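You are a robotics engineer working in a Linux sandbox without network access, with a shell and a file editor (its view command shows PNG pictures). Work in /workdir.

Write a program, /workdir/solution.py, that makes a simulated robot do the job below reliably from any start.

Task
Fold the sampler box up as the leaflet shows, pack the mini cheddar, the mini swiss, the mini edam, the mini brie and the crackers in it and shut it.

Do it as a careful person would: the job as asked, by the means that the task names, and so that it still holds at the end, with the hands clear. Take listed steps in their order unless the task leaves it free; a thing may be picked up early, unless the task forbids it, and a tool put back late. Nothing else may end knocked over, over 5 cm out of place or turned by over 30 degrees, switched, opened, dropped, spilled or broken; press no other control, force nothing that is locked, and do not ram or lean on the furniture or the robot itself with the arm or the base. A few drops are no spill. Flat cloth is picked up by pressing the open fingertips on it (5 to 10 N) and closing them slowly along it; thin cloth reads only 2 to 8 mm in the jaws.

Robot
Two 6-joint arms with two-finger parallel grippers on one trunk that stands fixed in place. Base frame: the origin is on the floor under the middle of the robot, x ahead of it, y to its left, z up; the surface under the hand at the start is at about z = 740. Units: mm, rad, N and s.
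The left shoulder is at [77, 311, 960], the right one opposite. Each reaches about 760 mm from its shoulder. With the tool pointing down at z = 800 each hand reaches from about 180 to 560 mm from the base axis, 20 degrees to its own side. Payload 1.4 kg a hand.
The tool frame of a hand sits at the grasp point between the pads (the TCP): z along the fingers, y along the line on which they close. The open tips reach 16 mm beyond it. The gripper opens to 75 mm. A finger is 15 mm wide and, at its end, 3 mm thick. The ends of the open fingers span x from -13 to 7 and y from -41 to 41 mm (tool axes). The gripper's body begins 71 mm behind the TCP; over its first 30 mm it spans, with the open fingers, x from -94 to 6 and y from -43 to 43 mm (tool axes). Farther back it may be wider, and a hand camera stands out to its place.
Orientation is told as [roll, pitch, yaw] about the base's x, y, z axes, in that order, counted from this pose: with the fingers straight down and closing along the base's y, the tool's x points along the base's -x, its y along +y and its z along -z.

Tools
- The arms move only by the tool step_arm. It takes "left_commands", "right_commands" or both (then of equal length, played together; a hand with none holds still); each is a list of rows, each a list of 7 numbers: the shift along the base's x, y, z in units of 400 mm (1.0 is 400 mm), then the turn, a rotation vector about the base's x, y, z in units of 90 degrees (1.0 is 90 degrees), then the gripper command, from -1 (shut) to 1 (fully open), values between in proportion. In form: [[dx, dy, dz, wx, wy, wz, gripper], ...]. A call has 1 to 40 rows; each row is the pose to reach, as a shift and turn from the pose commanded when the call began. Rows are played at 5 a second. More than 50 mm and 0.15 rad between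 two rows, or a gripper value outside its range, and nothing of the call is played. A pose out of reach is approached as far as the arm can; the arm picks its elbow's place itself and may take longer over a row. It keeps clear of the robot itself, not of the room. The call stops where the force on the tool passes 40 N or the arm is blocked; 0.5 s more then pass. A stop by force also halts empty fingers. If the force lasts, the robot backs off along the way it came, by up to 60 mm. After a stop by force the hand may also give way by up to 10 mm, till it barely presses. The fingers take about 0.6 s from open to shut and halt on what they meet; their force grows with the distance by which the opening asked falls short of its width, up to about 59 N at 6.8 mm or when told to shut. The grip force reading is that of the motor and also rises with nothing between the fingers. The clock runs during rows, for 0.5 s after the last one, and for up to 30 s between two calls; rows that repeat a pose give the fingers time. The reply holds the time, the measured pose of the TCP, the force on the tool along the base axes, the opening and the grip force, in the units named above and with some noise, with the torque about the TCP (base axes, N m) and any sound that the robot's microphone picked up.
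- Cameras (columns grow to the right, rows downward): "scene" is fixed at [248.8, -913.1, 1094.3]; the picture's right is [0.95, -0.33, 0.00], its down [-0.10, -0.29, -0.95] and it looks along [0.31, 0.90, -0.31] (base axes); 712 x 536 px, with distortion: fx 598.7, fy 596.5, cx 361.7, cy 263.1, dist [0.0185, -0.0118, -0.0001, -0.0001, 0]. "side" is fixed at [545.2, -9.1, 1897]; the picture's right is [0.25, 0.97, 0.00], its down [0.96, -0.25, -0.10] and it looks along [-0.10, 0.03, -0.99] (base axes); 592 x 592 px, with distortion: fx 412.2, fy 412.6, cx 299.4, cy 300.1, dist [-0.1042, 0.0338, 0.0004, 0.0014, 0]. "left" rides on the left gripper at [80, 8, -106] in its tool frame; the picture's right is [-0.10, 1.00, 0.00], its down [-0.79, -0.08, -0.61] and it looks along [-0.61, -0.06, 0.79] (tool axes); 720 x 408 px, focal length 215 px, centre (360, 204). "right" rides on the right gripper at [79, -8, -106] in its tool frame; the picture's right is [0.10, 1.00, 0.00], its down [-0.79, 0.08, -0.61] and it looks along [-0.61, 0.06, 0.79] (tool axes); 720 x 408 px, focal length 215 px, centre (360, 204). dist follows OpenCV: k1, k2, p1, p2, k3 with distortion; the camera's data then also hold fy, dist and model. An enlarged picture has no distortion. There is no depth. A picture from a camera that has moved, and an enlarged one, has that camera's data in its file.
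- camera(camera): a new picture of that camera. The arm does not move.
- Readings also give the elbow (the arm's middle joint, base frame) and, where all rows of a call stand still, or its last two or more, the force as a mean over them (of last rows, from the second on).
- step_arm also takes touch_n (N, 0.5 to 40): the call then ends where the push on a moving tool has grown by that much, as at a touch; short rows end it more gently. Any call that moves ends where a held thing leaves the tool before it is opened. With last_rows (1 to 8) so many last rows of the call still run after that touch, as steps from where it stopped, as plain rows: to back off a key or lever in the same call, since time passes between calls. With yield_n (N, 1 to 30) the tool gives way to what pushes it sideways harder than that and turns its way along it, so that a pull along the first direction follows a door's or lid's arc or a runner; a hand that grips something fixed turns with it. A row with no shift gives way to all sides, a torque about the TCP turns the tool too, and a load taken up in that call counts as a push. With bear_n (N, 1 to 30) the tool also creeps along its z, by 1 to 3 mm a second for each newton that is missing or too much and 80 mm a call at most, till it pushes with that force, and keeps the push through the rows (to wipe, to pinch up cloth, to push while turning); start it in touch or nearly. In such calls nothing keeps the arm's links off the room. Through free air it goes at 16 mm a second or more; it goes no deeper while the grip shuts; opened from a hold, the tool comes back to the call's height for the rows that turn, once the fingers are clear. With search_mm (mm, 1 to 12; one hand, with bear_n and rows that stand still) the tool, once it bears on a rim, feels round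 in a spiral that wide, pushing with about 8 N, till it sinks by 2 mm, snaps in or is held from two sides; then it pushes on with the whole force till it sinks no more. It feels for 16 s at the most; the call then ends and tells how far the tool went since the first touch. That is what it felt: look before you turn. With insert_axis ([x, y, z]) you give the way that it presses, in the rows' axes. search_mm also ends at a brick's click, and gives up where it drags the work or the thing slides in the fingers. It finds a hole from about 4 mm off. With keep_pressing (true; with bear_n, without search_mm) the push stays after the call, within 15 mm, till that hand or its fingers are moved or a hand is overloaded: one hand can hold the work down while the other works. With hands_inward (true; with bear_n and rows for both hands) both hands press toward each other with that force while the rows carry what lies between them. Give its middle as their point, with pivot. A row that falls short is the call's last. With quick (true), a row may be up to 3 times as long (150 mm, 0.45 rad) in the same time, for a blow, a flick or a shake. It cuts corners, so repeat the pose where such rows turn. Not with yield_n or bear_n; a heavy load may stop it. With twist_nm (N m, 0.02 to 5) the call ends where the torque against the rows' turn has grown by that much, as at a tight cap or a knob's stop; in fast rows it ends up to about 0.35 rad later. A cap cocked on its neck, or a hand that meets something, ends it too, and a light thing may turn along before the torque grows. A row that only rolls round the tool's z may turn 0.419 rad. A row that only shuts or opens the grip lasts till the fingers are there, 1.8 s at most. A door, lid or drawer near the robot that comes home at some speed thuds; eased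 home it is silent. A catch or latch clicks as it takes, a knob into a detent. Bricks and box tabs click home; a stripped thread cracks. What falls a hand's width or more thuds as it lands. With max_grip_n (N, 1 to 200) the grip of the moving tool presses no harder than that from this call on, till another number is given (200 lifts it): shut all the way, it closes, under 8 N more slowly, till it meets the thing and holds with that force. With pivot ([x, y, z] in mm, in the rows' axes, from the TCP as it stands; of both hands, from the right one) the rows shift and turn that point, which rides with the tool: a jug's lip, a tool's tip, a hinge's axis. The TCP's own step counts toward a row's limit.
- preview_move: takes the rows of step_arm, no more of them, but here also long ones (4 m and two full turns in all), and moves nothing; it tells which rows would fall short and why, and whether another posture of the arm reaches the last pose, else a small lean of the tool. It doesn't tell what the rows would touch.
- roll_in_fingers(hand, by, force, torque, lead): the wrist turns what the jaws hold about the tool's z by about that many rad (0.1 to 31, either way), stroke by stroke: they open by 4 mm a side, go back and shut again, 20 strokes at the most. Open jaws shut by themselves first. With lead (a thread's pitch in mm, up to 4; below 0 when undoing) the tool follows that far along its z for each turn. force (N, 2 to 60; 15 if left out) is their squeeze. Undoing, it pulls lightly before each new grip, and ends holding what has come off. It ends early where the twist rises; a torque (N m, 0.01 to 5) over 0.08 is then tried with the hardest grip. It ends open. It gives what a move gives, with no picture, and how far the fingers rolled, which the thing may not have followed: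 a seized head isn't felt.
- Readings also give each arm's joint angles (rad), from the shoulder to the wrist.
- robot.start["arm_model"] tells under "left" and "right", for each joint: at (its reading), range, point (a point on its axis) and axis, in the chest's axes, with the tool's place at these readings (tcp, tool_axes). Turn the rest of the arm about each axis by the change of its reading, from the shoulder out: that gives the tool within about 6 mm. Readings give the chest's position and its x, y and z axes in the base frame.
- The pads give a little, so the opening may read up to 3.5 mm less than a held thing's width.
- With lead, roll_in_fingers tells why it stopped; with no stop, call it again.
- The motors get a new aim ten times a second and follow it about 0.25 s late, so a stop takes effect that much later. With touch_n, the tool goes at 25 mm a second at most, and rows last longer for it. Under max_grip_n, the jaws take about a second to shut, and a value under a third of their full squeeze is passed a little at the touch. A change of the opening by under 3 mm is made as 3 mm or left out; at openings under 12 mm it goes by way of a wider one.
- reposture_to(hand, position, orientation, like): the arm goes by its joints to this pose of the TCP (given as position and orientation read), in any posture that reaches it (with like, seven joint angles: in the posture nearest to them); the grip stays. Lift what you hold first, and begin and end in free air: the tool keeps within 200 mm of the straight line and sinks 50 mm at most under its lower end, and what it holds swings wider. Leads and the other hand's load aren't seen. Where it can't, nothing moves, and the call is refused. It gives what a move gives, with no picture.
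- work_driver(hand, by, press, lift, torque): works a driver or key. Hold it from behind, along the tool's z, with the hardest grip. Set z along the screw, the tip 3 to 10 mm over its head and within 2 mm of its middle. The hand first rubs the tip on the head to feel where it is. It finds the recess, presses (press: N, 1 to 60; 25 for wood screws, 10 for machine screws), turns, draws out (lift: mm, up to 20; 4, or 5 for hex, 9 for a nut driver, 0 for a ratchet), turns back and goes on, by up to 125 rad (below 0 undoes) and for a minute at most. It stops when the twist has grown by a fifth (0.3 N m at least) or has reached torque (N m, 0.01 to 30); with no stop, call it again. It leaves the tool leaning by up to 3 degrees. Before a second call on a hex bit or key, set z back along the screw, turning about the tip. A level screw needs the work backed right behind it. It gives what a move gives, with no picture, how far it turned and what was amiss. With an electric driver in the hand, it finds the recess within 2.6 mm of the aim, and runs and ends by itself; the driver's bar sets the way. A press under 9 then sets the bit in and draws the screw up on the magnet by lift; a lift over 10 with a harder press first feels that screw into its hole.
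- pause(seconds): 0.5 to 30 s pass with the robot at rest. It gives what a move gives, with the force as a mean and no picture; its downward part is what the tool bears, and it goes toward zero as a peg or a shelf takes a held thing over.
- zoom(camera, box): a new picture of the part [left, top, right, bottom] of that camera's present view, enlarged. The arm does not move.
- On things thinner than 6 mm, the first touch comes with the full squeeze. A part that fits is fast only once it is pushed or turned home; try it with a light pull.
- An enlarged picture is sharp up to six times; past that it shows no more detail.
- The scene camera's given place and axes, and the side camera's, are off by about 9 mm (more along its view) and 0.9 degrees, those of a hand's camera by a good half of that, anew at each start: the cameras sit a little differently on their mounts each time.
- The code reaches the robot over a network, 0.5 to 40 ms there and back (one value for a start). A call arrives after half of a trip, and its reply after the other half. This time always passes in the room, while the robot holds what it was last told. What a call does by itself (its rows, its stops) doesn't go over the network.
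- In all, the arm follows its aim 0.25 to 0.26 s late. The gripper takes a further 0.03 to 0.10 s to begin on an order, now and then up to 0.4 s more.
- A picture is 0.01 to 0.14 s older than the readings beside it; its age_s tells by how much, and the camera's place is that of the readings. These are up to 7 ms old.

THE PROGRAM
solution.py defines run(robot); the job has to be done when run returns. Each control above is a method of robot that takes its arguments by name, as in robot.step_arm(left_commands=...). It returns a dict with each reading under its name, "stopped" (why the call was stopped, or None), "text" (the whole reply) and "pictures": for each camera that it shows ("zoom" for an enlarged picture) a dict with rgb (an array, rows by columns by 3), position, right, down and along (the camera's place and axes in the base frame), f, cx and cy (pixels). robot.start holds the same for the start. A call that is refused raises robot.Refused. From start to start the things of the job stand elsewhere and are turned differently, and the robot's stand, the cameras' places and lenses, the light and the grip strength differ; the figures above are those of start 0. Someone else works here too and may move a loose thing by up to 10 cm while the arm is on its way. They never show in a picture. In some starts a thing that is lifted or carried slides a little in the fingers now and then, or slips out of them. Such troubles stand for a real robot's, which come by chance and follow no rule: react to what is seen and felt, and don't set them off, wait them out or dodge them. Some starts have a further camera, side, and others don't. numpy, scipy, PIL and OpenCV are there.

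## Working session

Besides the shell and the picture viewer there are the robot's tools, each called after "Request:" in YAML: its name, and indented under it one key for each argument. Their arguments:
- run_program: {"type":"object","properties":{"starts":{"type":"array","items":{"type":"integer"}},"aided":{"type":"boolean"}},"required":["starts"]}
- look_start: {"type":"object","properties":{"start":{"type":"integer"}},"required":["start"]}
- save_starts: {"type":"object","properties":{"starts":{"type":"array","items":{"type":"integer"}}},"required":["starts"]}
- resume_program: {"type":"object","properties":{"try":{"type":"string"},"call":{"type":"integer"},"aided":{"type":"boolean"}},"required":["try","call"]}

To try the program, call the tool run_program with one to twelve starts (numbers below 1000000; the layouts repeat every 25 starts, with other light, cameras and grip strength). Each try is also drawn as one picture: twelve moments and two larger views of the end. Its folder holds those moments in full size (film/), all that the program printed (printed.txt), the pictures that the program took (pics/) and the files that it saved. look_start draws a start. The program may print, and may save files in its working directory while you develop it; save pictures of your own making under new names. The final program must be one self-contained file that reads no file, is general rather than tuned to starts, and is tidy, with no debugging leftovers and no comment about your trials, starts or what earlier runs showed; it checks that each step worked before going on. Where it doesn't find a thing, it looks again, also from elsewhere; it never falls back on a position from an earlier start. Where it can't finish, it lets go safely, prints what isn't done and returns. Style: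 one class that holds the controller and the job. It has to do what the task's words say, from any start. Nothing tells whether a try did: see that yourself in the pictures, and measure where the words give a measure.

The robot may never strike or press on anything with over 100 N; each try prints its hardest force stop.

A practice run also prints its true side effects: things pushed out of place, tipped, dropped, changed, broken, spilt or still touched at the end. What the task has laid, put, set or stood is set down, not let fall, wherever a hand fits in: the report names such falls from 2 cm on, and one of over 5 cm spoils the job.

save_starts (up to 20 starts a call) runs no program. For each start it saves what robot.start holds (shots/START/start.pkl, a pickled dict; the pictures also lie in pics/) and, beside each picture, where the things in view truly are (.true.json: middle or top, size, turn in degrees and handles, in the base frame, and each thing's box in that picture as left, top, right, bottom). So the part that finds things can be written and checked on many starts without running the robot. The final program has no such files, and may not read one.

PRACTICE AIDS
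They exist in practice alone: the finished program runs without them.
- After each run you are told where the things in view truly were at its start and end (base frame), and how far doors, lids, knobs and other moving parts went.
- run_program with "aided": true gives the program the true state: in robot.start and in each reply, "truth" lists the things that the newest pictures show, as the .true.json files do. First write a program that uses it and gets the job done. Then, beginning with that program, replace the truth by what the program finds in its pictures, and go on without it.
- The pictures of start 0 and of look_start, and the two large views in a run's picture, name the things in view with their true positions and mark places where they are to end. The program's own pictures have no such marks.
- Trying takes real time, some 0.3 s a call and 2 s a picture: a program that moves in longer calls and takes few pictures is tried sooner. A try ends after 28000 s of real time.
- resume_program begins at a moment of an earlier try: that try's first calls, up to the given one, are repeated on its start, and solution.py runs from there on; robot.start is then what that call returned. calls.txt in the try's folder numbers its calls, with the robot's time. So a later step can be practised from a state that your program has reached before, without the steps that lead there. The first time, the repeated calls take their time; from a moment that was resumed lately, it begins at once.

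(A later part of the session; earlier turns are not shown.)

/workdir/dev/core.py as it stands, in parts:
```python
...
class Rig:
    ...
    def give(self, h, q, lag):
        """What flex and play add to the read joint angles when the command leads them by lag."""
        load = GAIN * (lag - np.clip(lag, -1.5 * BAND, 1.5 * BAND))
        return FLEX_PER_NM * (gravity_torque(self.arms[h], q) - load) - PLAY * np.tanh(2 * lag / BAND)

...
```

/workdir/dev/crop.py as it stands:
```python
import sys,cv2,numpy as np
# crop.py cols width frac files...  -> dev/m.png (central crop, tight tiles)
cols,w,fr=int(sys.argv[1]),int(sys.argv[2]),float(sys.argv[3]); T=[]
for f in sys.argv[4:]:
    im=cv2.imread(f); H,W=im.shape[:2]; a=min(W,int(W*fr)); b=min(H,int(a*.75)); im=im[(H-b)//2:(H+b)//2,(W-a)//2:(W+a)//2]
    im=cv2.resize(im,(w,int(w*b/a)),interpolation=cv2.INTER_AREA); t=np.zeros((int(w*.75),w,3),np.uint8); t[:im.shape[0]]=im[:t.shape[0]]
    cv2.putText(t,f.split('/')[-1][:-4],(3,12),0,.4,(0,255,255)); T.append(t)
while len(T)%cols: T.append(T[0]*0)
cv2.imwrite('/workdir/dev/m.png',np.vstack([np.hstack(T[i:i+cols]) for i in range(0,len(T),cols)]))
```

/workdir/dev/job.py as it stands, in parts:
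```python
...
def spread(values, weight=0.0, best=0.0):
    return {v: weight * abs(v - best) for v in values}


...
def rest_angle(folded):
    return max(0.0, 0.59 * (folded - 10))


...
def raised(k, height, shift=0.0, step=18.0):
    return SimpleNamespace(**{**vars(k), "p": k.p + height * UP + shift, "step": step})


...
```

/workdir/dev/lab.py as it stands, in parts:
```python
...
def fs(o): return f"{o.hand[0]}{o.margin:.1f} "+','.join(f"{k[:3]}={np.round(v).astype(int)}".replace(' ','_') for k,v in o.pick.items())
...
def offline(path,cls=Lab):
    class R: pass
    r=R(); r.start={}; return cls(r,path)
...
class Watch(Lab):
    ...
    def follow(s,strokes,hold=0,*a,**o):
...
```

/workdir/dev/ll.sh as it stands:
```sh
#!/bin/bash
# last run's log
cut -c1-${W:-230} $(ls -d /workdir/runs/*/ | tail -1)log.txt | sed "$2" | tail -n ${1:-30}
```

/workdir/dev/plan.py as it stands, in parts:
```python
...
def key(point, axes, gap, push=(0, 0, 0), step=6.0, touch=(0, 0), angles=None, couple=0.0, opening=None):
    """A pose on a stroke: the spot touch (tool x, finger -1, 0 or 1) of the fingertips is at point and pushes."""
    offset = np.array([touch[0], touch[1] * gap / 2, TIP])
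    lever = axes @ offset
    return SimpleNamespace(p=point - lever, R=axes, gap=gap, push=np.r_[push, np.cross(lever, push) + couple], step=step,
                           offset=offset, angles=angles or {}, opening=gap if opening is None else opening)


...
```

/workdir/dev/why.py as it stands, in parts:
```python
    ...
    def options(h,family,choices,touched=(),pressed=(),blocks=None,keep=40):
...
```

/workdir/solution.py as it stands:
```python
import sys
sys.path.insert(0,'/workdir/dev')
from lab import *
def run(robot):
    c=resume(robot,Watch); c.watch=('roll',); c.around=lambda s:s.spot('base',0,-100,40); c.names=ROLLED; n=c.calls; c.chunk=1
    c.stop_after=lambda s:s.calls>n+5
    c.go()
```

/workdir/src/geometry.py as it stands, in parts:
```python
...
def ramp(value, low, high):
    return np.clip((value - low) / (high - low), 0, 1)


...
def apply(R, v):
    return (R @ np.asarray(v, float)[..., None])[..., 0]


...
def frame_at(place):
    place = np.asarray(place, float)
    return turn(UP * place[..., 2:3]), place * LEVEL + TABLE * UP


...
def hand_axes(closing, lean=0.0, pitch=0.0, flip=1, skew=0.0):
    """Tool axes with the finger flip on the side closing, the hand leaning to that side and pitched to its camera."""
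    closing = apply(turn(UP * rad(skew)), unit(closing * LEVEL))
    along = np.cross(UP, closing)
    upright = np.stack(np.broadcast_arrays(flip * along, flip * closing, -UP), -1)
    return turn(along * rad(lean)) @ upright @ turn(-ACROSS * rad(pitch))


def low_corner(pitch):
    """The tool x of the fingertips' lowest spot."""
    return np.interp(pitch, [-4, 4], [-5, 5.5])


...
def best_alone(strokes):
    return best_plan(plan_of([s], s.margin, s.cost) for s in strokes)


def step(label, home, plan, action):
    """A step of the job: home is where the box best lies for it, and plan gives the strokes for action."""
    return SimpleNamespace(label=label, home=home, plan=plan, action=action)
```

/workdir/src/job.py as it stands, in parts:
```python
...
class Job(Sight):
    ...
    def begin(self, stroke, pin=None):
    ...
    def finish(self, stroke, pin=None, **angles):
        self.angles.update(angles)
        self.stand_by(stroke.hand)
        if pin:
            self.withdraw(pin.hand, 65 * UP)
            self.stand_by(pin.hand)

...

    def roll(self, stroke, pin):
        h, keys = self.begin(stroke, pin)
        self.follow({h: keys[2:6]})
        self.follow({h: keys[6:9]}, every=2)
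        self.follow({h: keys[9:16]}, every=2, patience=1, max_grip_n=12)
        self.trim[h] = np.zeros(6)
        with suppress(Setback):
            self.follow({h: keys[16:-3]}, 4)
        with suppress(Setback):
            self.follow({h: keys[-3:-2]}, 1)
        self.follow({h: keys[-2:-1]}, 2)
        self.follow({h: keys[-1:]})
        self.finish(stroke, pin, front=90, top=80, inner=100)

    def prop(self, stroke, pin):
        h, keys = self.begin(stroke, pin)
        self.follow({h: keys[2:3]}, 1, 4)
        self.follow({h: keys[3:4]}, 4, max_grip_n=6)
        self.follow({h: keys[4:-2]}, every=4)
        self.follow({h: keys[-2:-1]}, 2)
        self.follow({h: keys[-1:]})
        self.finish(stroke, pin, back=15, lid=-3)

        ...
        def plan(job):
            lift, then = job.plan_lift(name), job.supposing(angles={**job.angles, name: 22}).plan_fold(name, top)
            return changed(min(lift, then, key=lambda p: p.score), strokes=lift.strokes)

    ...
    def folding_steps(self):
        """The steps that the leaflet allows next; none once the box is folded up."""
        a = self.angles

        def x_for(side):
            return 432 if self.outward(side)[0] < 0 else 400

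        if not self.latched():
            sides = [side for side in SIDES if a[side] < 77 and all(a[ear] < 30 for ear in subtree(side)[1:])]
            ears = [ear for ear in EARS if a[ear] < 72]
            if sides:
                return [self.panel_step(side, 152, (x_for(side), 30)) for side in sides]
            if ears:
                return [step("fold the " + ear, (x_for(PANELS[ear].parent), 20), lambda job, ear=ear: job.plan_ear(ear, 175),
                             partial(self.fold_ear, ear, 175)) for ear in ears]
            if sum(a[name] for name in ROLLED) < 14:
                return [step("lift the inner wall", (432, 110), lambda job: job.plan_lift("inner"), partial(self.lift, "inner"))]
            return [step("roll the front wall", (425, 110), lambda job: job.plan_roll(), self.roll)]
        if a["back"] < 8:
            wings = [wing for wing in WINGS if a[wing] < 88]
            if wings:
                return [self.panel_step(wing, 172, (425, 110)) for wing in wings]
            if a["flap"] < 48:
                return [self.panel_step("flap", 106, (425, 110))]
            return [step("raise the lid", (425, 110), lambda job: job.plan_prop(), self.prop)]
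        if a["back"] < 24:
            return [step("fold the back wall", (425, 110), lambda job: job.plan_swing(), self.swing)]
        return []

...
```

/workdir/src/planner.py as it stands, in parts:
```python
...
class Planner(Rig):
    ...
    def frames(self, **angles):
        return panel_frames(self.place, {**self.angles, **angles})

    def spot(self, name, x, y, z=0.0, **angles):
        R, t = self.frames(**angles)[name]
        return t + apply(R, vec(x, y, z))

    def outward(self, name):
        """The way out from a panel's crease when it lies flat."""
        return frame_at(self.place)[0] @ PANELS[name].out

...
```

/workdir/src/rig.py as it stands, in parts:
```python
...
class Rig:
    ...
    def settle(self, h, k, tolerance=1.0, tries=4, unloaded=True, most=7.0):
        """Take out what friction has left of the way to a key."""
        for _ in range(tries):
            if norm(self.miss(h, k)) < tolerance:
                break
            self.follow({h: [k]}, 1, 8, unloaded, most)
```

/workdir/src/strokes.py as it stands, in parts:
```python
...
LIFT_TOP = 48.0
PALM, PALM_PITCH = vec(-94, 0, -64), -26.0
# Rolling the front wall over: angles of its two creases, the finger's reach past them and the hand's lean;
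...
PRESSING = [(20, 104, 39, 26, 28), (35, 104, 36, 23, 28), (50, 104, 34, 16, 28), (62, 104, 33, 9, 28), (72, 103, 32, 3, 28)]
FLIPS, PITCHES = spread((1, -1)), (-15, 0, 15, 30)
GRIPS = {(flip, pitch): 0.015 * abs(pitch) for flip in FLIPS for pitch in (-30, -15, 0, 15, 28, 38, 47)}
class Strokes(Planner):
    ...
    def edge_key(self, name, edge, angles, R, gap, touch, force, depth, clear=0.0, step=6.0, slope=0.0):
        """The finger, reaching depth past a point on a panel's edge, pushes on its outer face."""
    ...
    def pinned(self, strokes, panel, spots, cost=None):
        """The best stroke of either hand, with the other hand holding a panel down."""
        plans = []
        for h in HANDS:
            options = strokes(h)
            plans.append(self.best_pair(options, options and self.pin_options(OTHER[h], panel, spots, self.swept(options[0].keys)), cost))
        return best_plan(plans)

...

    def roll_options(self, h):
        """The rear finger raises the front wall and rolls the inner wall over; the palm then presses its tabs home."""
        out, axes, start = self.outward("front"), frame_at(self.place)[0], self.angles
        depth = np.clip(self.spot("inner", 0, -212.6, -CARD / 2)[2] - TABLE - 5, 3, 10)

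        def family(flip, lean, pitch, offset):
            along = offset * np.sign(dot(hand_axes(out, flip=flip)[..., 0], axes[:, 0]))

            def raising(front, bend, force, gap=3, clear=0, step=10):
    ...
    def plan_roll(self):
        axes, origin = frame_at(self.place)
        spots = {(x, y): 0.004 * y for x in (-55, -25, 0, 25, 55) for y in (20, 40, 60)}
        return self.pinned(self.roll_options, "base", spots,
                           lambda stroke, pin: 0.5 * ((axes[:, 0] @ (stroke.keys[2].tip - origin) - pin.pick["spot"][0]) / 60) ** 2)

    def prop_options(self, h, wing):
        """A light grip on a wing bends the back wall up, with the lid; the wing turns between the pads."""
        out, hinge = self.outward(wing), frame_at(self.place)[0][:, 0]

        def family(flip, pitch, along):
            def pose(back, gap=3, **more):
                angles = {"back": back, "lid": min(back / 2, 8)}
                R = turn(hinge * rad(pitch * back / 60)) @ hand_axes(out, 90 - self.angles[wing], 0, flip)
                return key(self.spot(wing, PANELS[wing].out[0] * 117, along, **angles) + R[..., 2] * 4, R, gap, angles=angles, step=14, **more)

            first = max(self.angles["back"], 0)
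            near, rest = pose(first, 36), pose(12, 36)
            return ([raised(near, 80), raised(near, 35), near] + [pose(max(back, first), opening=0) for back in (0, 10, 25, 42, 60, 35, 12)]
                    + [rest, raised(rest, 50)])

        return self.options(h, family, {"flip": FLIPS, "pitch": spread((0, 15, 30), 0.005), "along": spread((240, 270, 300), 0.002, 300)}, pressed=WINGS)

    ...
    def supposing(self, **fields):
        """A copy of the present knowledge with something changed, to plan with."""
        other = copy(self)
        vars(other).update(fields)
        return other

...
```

```bash
cd /workdir && python - <<'E'
s=open('src/strokes.py').read()
a=s.index("    def roll_options(self, h):"); b=s.index("    def prop_options(")
s=s[:a]+'''    def raise_options(self, h):
        """The back of the shut fingers, under the inner wall's lifted edge, pushes the front wall up."""
        out, start = self.outward("front"), self.angles
        depth = np.clip(self.spot("inner", 0, -212.6, -CARD / 2)[2] - TABLE - 5, 3, 10)

        def family(along, flip, lean, pitch):
            def pose(front, bend, force, clear=0, step=10):
                angles = {"front": max(front, start["front"]), "top": start["top"] + bend, "inner": start["inner"] + bend}
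                return self.edge_key("inner", vec(along, -214, 0), angles, hand_axes(out, lean, pitch, flip), 0, (low_corner(pitch), -flip),
                                     force, depth + (21 - depth) * ramp(front, 5, 40), clear + 3, step, slope=-17)

            near, away = pose(0, 0, 0, clear=9), pose(32, 5, 0, clear=14)
            return ([raised(near, 65), near, pose(0, 0, 0, step=4)]
                    + [pose(front, min(front / 2, 7), 3 * ramp(front, 0, 10), step=8) for front in (5, 12, 25, 40, 60, 82)]
                    + [pose(55, 7, 0), away, raised(away, 45, 30 * out)])

        choices = {"along": spread((-50, -15, 15, 50), 0.004), "flip": FLIPS, "lean": spread((28, 35), 0.03, 35), "pitch": spread(PITCHES, 0.02)}
        return self.options(h, family, choices, pressed=ROLLED)

    def crease_options(self, h):
        """The pads clamp the inner wall together with the narrow top, so that the top's own crease has to give."""
        out, start = self.outward("front"), self.angles
        first = 90 - sum(start[name] for name in ROLLED)

        def family(along, flip, pitch):
            def pose(front, lean, gap, back=0.0, force=0.0, **more):
                R, angles = hand_axes(out, lean, pitch, flip), {"front": front, "top": 90 - lean - front, "inner": 0}
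                axes, origin = self.frames(front=front)["front"]
                return key(origin + apply(axes, vec(along, -154.7, 0)) + back * (cos(lean) * UP + sin(lean) * out), R, gap, -force * axes[:, 2],
                           touch=(low_corner(pitch) / 2, 0), angles=angles, couple=force * 50 * np.cross(out, UP), **more)

            front, rest = start["front"], 90 - 28 - rest_angle(CREASED)
            bends = [pose(front + u * (20 - front), first + u * (70 - CREASED - first), CARD, force=6 * (u > 0), opening=0) for u in np.linspace(0, 1, 6)]
            return ([pose(front, first, 44, 90), pose(front, first, 44, 25, step=12), pose(front, first, 24), *bends, pose(28, rest, CARD, opening=0),
                     pose(28, rest, 40, 6), pose(28, rest, 40, 85, step=15)])

        choices = {"along": spread((-40, -15, 15, 40), 0.002), "flip": FLIPS, "pitch": spread((-15, 0, 15), 0.04)}
        return self.options(h, family, choices, pressed=ROLLED)

    def roll_options(self, h):
        """One fingertip rolls the inner wall over while the other stands the front wall up; both then pinch the tabs home."""
        out, start = self.outward("front"), self.angles

        def family(along, flip, lean, pitch):
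            def pose(front, over, reach, inward=0.0, down=0.0, clear=0.0, **more):
                front, over = max(front, start["front"]), max(over, start["top"] + start["inner"])
                angles = {"front": front, "top": min(0.7 * over, 80), "inner": over - min(0.7 * over, 80)}
                point = self.spot("inner", along, -161.3 - reach, -CARD / 2 - clear - 3 * max(cos(front + over - 60), 0), **angles)
                span = self.spot("front", along, -140, -CARD / 2 - clear, **angles) - point
                tilt = np.clip(np.degrees(np.arctan2(-span[..., 2:], dot(span, out))), 0, lean)
                gap = np.maximum(dot(span, out) / cos(tilt), -span[..., 2:] / np.maximum(sin(tilt), 0.01))
                return key(point, hand_axes(out, tilt, pitch, flip), np.minimum(gap, 72), -inward * out - down * UP,
                           touch=(low_corner(pitch), -flip), angles=angles, **more)

            def astride(height, gap=3 * CARD, force=0.0, **more):
                return key(self.spot("base", along, -98.3, height), hand_axes(out, 0, pitch, flip), gap, -force * UP,
                           touch=(low_corner(pitch), 0), angles=dict.fromkeys(ROLLED, 90), **more)

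            near = pose(0, 0, 30, clear=12, step=10)
            return ([raised(near, 50, 30 * out), near] + [pose(*row) for row in ROLLING]
                    + [astride(height, force=force, opening=0) for height, force in ((16, 4), (12, 22), (14, 0))]
                    + [astride(16, 36), astride(80, 36, step=15)])

        choices = {"along": spread((-50, -25, 0, 25, 50), 0.002), "flip": FLIPS, "lean": spread((28, 35), 0.03, 35), "pitch": spread(PITCHES, 0.02)}
        return self.options(h, family, choices, pressed=(*ROLLED, *EARS[:2]))

    def plan_front(self, strokes):
        spots = {(x, y): 0.004 * y for x in (-55, -25, 0, 25, 55) for y in (20, 40, 60)}
        return self.pinned(strokes, "base", spots, lambda stroke, pin: 0.5 * ((stroke.pick["along"] - pin.pick["spot"][0]) / 60) ** 2)

'''+s[b:]
a=s.index("PALM, PALM_PITCH ="); b=s.index("FLIPS, PITCHES =")
s=s[:a]+'''CREASED = 105.0
# Rolling the front wall: its angle, the inner wall's angle to it, the finger's reach along that, its push inward and down.
ROLLING = [(0, 0, 30, 0, 0), (48, 78, 30, 3, 2), (60, 92, 30, 3, 3), (72, 100, 30, 4, 4), (84, 105, 30, 4, 5), (90, 112, 31, 4, 6),
           (90, 125, 33, 3, 7), (90, 140, 36, 3, 7), (90, 152, 39, 3, 6), (90, 165, 41, 3, 5)]
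'''+s[b:]
open('src/strokes.py','w').write(s)
s=open('src/job.py').read()
a=s.index("    def roll(self, stroke, pin):"); b=s.index("    def prop(self")
s=s[:a]+'''    def raise_front(self, stroke, pin):
        h, keys = self.begin(stroke, pin)
        self.follow({h: keys[2:6]})
        self.follow({h: keys[6:]}, every=3)
        self.finish(stroke, pin, front=33, top=3, inner=27)

    def crease_top(self, stroke):
        h, keys = self.begin(stroke)
        self.follow({h: keys[2:3]}, 1, 3)
        self.settle(h, keys[2])
        self.follow({h: keys[3:4]}, 4, max_grip_n=45)
        self.follow({h: keys[4:-2]}, 0, 3, most=5)
        self.follow({h: keys[-2:-1]}, 2)
        self.follow({h: keys[-1:]})
        self.finish(stroke, front=30, top=rest_angle(CREASED), inner=12)

    def roll(self, stroke, pin):
        h, keys = self.begin(stroke, pin)
        self.follow({h: keys[2:-5]}, every=2, patience=1, max_grip_n=15)
        self.trim[h] = np.zeros(6)
        self.follow({h: keys[-5:-4]}, 3, max_grip_n=18)
        self.follow({h: keys[-4:-3]}, 2)
        self.follow({h: keys[-3:-2]}, 1)
        self.follow({h: keys[-2:]})
        self.finish(stroke, pin, front=90, top=80, inner=100)

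'''+s[b:]
s=s.replace('''            return [step("roll the front wall", (425, 110), lambda job: job.plan_roll(), self.roll)]
''','''            if a["front"] < 18 and a["top"] < 25:
                return [step("raise the front wall", (425, 110), lambda job: job.plan_front(job.raise_options), self.raise_front)]
            if a["top"] < 35:
                return [step("crease the wall's top", (425, 110), lambda job: best_alone(s for h in HANDS for s in job.crease_options(h)), self.crease_top)]
            return [step("roll the front wall", (425, 110), lambda job: job.plan_front(job.roll_options), self.roll)]
''')
open('src/job.py','w').write(s)
E
cd dev; python - <<'E'
from why import why
from lab import *
c=offline('/workdir/runs/076_start22/state1079.pkl')
for ang in ({},dict(front=33,top=3,inner=27),dict(front=30,top=56,inner=12),dict(front=52,top=56,inner=55)):
    d=c.supposing(angles={**c.angles,**ang}); s=d.folding_steps()[0]; p=s.plan(d); print(s.label,p.score,[fs(o) for o in p.strokes])
    if p.strokes:
        for k in p.strokes[0].keys: print(np.round((k.tip-c.spot('base',0,0))@frame_at(c.place)[0])[1:],np.round(k.gap),end='|')
    print()
E
cd ..; sed -i "s/c.watch=('roll',)/c.watch=('roll','crease_top')/; s/c.stop_after=lambda s:s.calls>n+5/c.stop_after=lambda s:s.latched() or s.calls>n+330/" solution.py
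```

```text
raise the front wall 4.177025466165188 ['l2.7 alo=15,fli=1,lea=35,pit=0', 'r4.0 spo=[25_40],hea=192,pit=30']
[-219.   71.] 0|[-219.    6.] 0|[-210.    8.] 0|[-206.   22.] 0|[-196.   38.] 0|[-180.   55.] 0|[-159.   69.] 0|[-132.   84.] 0|[-98.  89.] 0|[-139.   81.] 0|[-186.   56.] 0|[-216.  101.] 0|
crease the wall's top 3.7401627043364147 ['l2.0 alo=15,fli=1,pit=15']
[-187.  109.] 44|[-157.   51.] 44|[-146.   29.] 24|[-146.   29.] 3.0|[-147.   27.] 3.0|[-149.   25.] 3.0|[-150.   23.] 3.0|[-151.   20.] 3.0|[-151.   18.] 3.0|[-148.   25.] 3.0|[-149.   31.] 40|[-157.  109.] 40|
roll the front wall 3.843718371857723 ['l2.5 alo=0,fli=1,lea=35,pit=0', 'r3.5 spo=[25_60],hea=144,pit=30']
[-191.  115.] 72.0|[-161.   65.] 72.0|[-149.   63.] 72.0|[-120.   72.] 72.0|[-99.  67.] 60.0|[-83.  60.] 42.0|[-71.  52.] 39.0|[-66.  44.] 38.0|[-67.  37.] 36.0|[-71.  28.] 32.0|[-75.  21.] 28.0|[-83.  15.] 20.0|[-98.  16.] 9.0|[-98.  12.] 9.0|[-98.  14.] 9.0|[-98.  16.] 36|[-98.  80.] 36|
roll the front wall 3.7655005481537263 ['l2.5 alo=0,fli=1,lea=35,pit=0', 'r3.5 spo=[25_60],hea=144,pit=30']
[-135.  119.] 72.0|[-105.   69.] 72.0|[-102.   57.] 48.0|[-102.   57.] 48.0|[-94.  57.] 42.0|[-82.  54.] 37.0|[-72.  49.] 37.0|[-66.  44.] 38.0|[-67.  37.] 36.0|[-71.  28.] 32.0|[-75.  21.] 28.0|[-83.  15.] 20.0|[-98.  16.] 9.0|[-98.  12.] 9.0|[-98.  14.] 9.0|[-98.  16.] 36|[-98.  80.] 36|
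```

Request:
resume_program:
  try: "076_start22"
  call: 1079
  aided: true

```text
start 22: the program ran to its end; ended at 1024 s after 415 calls; force stops 1, the hardest at 269 N; side effects: none; picture: runs/082_start22/film.png
truly, at the start (base frame, mm): sampler box middle [417.0, -21.0, 741.0], turned 174.0 degrees; mini cheddar middle [511.0, 260.0, 751.0], turned 85.0 degrees; sampler box inside top [417.0, -23.0, 743.0], turned 174.0 degrees; mini swiss middle [404.0, -555.0, 751.0], turned -16.0 degrees; mini edam middle [383.0, 271.0, 751.0], turned -17.0 degrees; mini brie middle [673.0, 206.0, 751.0], turned -32.0 degrees; crackers middle [508.0, -542.0, 751.0], turned 56.0 degrees; sampler box right front ear middle [307.0, 118.0, 741.0], turned to -0.0 degrees (shut 90.0, open 0.0); sampler box right side middle [294.0, -9.0, 741.0], turned to 0.0 degrees (shut 90.0, open 0.0); sampler box front wall middle [430.0, 107.0, 741.0], turned to -0.0 degrees (shut 90.0, open 0.0); sampler box wall top middle [432.0, 136.0, 741.0], turned to -0.0 degrees (shut 90.0, open 0.0); sampler box inner wall middle [435.0, 166.0, 741.0], turned to 0.0 degrees (shut 90.0, open 0.0); sampler box lid flap middle [380.0, -389.0, 741.0], turned to 0.0 degrees (shut 90.0, open 0.0); sampler box right back ear middle [282.0, -136.0, 741.0], turned to 0.0 degrees (shut 90.0, open 0.0); sampler box left front ear middle [552.0, 94.0, 741.0], turned to -0.0 degrees (shut 90.0, open 0.0); sampler box left side middle [539.0, -33.0, 741.0], turned to 0.0 degrees (shut 90.0, open 0.0)
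truly, at the end (base frame, mm): sampler box middle [437.0, 104.0, 741.0], turned 176.0 degrees; mini cheddar middle [530.0, 455.0, 751.0], turned 108.0 degrees; sampler box inside top [437.0, 102.0, 743.0], turned 176.0 degrees; mini swiss middle [404.0, -555.0, 751.0], turned -16.0 degrees; mini edam middle [411.0, 414.0, 751.0], turned -73.0 degrees; mini brie middle [673.0, 206.0, 751.0], turned -32.0 degrees; crackers middle [508.0, -542.0, 751.0], turned 56.0 degrees; sampler box lid flap middle [414.0, -265.0, 742.0], turned to 0.0 degrees (shut 90.0, open 0.0); sampler box right front ear middle [374.0, 207.0, 770.0], turned to 87.7 degrees (shut 90.0, open 0.0); sampler box wall top middle [445.0, 237.0, 787.0], turned to 54.7 degrees (shut 90.0, open 0.0); sampler box inner wall middle [444.0, 215.0, 806.0], turned to 35.7 degrees (shut 90.0, open 0.0); sampler box front wall middle [444.0, 221.0, 763.0], turned to 52.1 degrees (shut 90.0, open 0.0); sampler box right lid wing middle [308.0, -144.0, 742.0], turned to 1.1 degrees (shut 90.0, open 0.0); sampler box right side middle [338.0, 110.0, 768.0], turned to 85.2 degrees (shut 90.0, open 0.0); sampler box lid middle [421.0, -147.0, 741.0], turned to -0.0 degrees (shut 90.0, open 0.0); sampler box left front ear middle [511.0, 199.0, 769.0], turned to 87.0 degrees (shut 90.0, open 0.0)
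truly, parts that move: sampler box right front ear turns from 90 (shut) to 0 (open) degrees: -0 at the start, -0 to 118.3 on the way, 87.7 at the end; sampler box right side turns from 90 (shut) to 0 (open) degrees: 0 at the start, 0 to 92 on the way, 85.2 at the end; sampler box front wall turns from 90 (shut) to 0 (open) degrees: -0 at the start, -0 to 90.7 on the way, 52.1 at the end; sampler box wall top turns from 90 (shut) to 0 (open) degrees: -0 at the start, -0 to 100.6 on the way, 54.7 at the end; sampler box inner wall turns from 90 (shut) to 0 (open) degrees: 0 at the start, 0 to 73.9 on the way, 35.7 at the end; sampler box lid flap turns from 90 (shut) to 0 (open) degrees: 0 at the start, 0 to 0 on the way, 0 at the end; sampler box right back ear turns from 90 (shut) to 0 (open) degrees: 0 at the start, 0 to 86.5 on the way, 86.3 at the end; sampler box left front ear turns from 90 (shut) to 0 (open) degrees: -0 at the start, -0 to 96.8 on the way, 87 at the end
Setback: stopped in row 2 (left hand): the force on the tool passed its limit at 269 N (the readings are from after the stop); the commanded pose is now the measured one
Setback: the hand is held off its way
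Setback: the hand is held off its way
```

```bash
cd /workdir && dev/ll.sh 50 's/ [fb]e[+-]=[0-9]*//g; s/box \[0. 0. 0.\]//'
```

```text
   -> (430,115,181) off [0. 2. 0.] inner=17 s+=83 s-=84 
@1079 t=799 raise the front wall 4.2 l2.3 alo=-15,fli=1,lea=35,pit=0 | r3.4 spo=[-25__40],hea=192,pit=30
   -> (429,114,181) off [-1. -1.  0.] front=37 inner=17 s+=83 s-=84 
@1134 t=842 crease the wall's top 3.9 l2.0 alo=15,fli=1,pit=15
     1159 want front=37 top=19 | inner=17 front=37  miss [-2.7 -0.5  0.5] F [0.2 0.1 1.9] gap 23.4/0
     1171 want front=37 top=19 | top=11 inner=6 front=41 box [-0. -1.  0.] miss [-0.7  1.5  2.7] F [ 1.9 -0.3  1.9] gap 2.7/48
     1175 want front=34 top=36 | top=25 inner=5 front=41 box [-3.1 -4.9  0. ] miss [-1.   0.7  7.1] F [-2.6  1.   5.7] gap 2.9/48
     1179 want front=30 top=53 | top=60 inner=4 front=24 box [-4.1 -5.9  1. ] miss [-1.  -7.1 -2.8] F [2.2 1.1 5.9] gap 2.9/49
     1183 want front=27 top=71 | top=76 inner=3 front=22 box [-2.1 -7.   0. ] miss [-0.8 -7.4 -1.4] F [-0.6 -0.7  6.3] gap 2.7/48
     1187 want front=23 top=88 | top=88 inner=3 front=23 box [ 0.9 -7.   0. ] miss [ 1.  -6.3  3. ] F [-0.1 -1.1  5.8] gap 2.5/46
     1191 want front=20 top=105 | inner=6 top=100 front=20 box [ 2.9 -6.1 -1. ] miss [ 0.4 -3.9  4. ] F [-1.4 -1.1  7.8] gap 2.5/46
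     1199 want front=28 top=56 | inner=7 top=53 front=24 box [1.2 9.  0. ] miss [2.8 6.1 1.3] F [-1.8 -0.5 -0.6] gap 2.3/46
     1203 want front=28 top=56 | inner=11 top=52 front=28 box [1.2 9.  0. ] miss [-6.1  2.7  0.7] F [-0.7  0.7 -1.1] gap 39.9/0
     1207 want front=28 top=56 | inner=11 top=52 front=28 box [1.2 9.  0. ] miss [-9.3  3.8  4.2] F [ 0.2 -0.  -1.2] gap 39.9/0
   -> (428,105,181) off [-1. -9.  0.] front=28 top=52 inner=11 s+=83 s-=84 
@1209 t=874 roll the front wall 4.2 l2.5 alo=0,fli=1,lea=35,pit=0 | r3.6 spo=[25_60],hea=168,pit=30
     1238 want front=28 top=44 inner=19 | inner=11 top=52 front=28 box [-1.  0.  0.] miss [ 1.1 -0.1 -0.4] F [-3.  -0.8 -1.4] gap 72.6/0
     1246 want front=48 top=55 inner=23 | top=57 inner=15 front=55 box [-1.  1.  0.] miss [ 0.8  1.3 -3.3] F [-2.5 -2.5 -0.8] gap 72.4/0
     1252 want front=60 top=64 inner=28 | top=65 inner=18 front=68 box [-1.  1.  0.] miss [ 0.5 -1.  -0.9] F [-3.3 -3.   0.3] gap 60.4/0
     1258 want front=72 top=70 inner=30 | top=71 inner=21 front=79 box [0. 1. 0.] miss [-0.1  1.7  1.3] F [-3.5 -3.   0.7] gap 42.8/0
     1268 want front=84 top=74 inner=32 | top=73 inner=22 front=90 box [0. 1. 0.] miss [-0.3  2.7  3. ] F [3.7 0.4 4.1] gap 39.9/1
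     1274 want front=90 top=78 inner=34 | top=78 inner=26 front=90 box [0. 1. 0.] miss [ 0.6 -1.1  6.7] F [-0.  -2.2 11.6] gap 36.9/0
     1284 want front=90 top=80 inner=45 | top=75 inner=32 front=91 box [0. 1. 0.] miss [ 1.3 -0.5 13.8] F [ 0.  -4.  28.2] gap 36.7/0
     1294 want front=90 top=80 inner=60 | top=67 inner=51 front=91 box [0. 1. 0.] miss [ 2.5  0.3 17.5] F [ 2.4 -2.8 31.8] gap 33.4/0
     1298 want front=90 top=80 inner=72 | inner=59 front=90 top=97 box [0. 1. 0.] miss [ -6.4   1.9 -17.9] F [0.2 0.7 2.9] gap 30.6/0 [1296 STOP row 2 (left hand): the force on the tool passed its limit at 269 N (the readings are]
   SETBACK 1298 Setback('stopped in row 2 (left hand): the force on the tool passed its limit at 269 N (the readings are from  ['attempt', 'roll', 'follow', 'follow', 'play']
   -> (436,104,176) off [ 8. -1. -5.] front=52 top=55 inner=30 s+=85 s-=84  [1306 STOP row 4 (left hand): the held thing left the tool; the commanded pose is now the measu]
@1316 t=928 roll the front wall 3.9 l2.5 alo=25,fli=1,lea=35,pit=0 | r2.8 spo=[25_60],hea=168,pit=30
     1345 want front=52 top=59 inner=26 | top=56 inner=30 front=53  miss [1.  0.9 1.7] F [-0.5 -0.1  2. ] gap 72.2/0
     1351 want front=52 top=59 inner=26 | top=61 inner=31 front=52  miss [ 1.   3.6 -1.4] F [-0.1  0.8 -1.5] gap 72.2/0
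     1355 want front=60 top=64 inner=28 | top=65 inner=33 front=59  miss [ 0.5 -0.2 -2.2] F [-2.9 -1.6  0.3] gap 60.4/0
     1361 want front=72 top=70 inner=30 | top=69 inner=36 front=69  miss [-0.2  0.6 -0.6] F [-1.8 -2.1 -0.4] gap 42.4/0
     1367 want front=84 top=74 inner=32 | top=69 inner=38 front=83  miss [ 0.  -0.   0.7] F [-2.8 -2.4  1.9] gap 39.7/2
     1373 want front=90 top=78 inner=34 | top=69 inner=41 front=87  miss [ 0.6 -2.2  6. ] F [-0.4 -4.9 12.4] gap 36.9/0
     1379 want front=90 top=80 inner=45 | top=65 inner=47 front=87  miss [ 0.8 -1.5 12.8] F [ 0.6 -5.2 21. ] gap 36.7/0
     1389 want front=90 top=80 inner=60 | inner=65 front=89 top=89  miss [ -1.3   0.3 -24.5] F [ 0.5 -3.2 14. ] gap 32.1/1
   SETBACK 1389 Setback('the hand is held off its way') ['attempt', 'attempt', 'roll', 'follow', 'follow']
   -> (434,102,176) off [-2. -2.  0.] front=52 top=55 inner=36 s+=85 s-=84 
@1403 t=974 roll the front wall 3.7 l1.8 alo=-25,fli=1,lea=35,pit=0 | r2.9 spo=[-25__40],hea=168,pit=30
     1432 want front=52 top=63 inner=27 | top=55 inner=36 front=53  miss [1.  0.9 2.3] F [ 0.6 -0.7  1.7] gap 66.5/0
     1436 want front=52 top=63 inner=27 | top=61 inner=38 front=52  miss [ 0.9  3.5 -1.7] F [ 2.9 -0.3  0.6] gap 66.5/0
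     1442 want front=60 top=64 inner=28 | top=63 inner=39 front=59  miss [ 0.1  2.8 -3.4] F [-2.9  0.3 -1.2] gap 60.4/0
     1448 want front=72 top=70 inner=30 | top=66 inner=42 front=64  miss [-0.4 -2.4 -0.4] F [-3.  -1.5  0.1] gap 42.8/1
     1454 want front=84 top=74 inner=32 | top=64 inner=43 front=82  miss [-0.1 -0.2  1.4] F [-2.7 -3.6  2.6] gap 40.1/2
     1460 want front=90 top=78 inner=34 | top=60 inner=47 front=88  miss [-0.3 -1.1  6.6] F [ 4.4 -5.4  7.4] gap 37.6/4
     1470 want front=90 top=80 inner=45 | top=54 inner=53 front=90  miss [ 0.8  0.9 14. ] F [-0.5 -4.4 24.6] gap 37.0/1
     1480 want front=90 top=80 inner=60 | top=46 inner=65 front=91  miss [ 2.8  1.8 21.4] F [ 1.9 -2.2 32. ] gap 35.5/13
   SETBACK 1480 Setback('the hand is held off its way') ['attempt', 'attempt', 'roll', 'follow', 'follow']
end t=1024 calls=1494 cpu=5
```

```bash
cd /workdir
cd runs/082_start22; ls w*.png | tr '\n' ' '; python ../../dev/crop.py 3 480 1.0 w1267_scene.png w1273_scene.png w1283_scene.png w1293_scene.png w1297_scene.png w1479_scene.png
```

```text
w1158_scene.png w1170_scene.png w1174_scene.png w1178_scene.png w1182_scene.png w1186_scene.png w1190_scene.png w1198_scene.png w1202_scene.png w1206_scene.png w1237_scene.png w1245_scene.png w1251_scene.png w1257_scene.png w1267_scene.png w1273_scene.png w1283_scene.png w1293_scene.png w1297_scene.png w1344_scene.png w1350_scene.png w1354_scene.png w1360_scene.png w1366_scene.png w1372_scene.png w1378_scene.png w1388_scene.png w1431_scene.png w1435_scene.png w1441_scene.png w1447_scene.png w1453_scene.png w1459_scene.png w1469_scene.png w1479_scene.png 
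```

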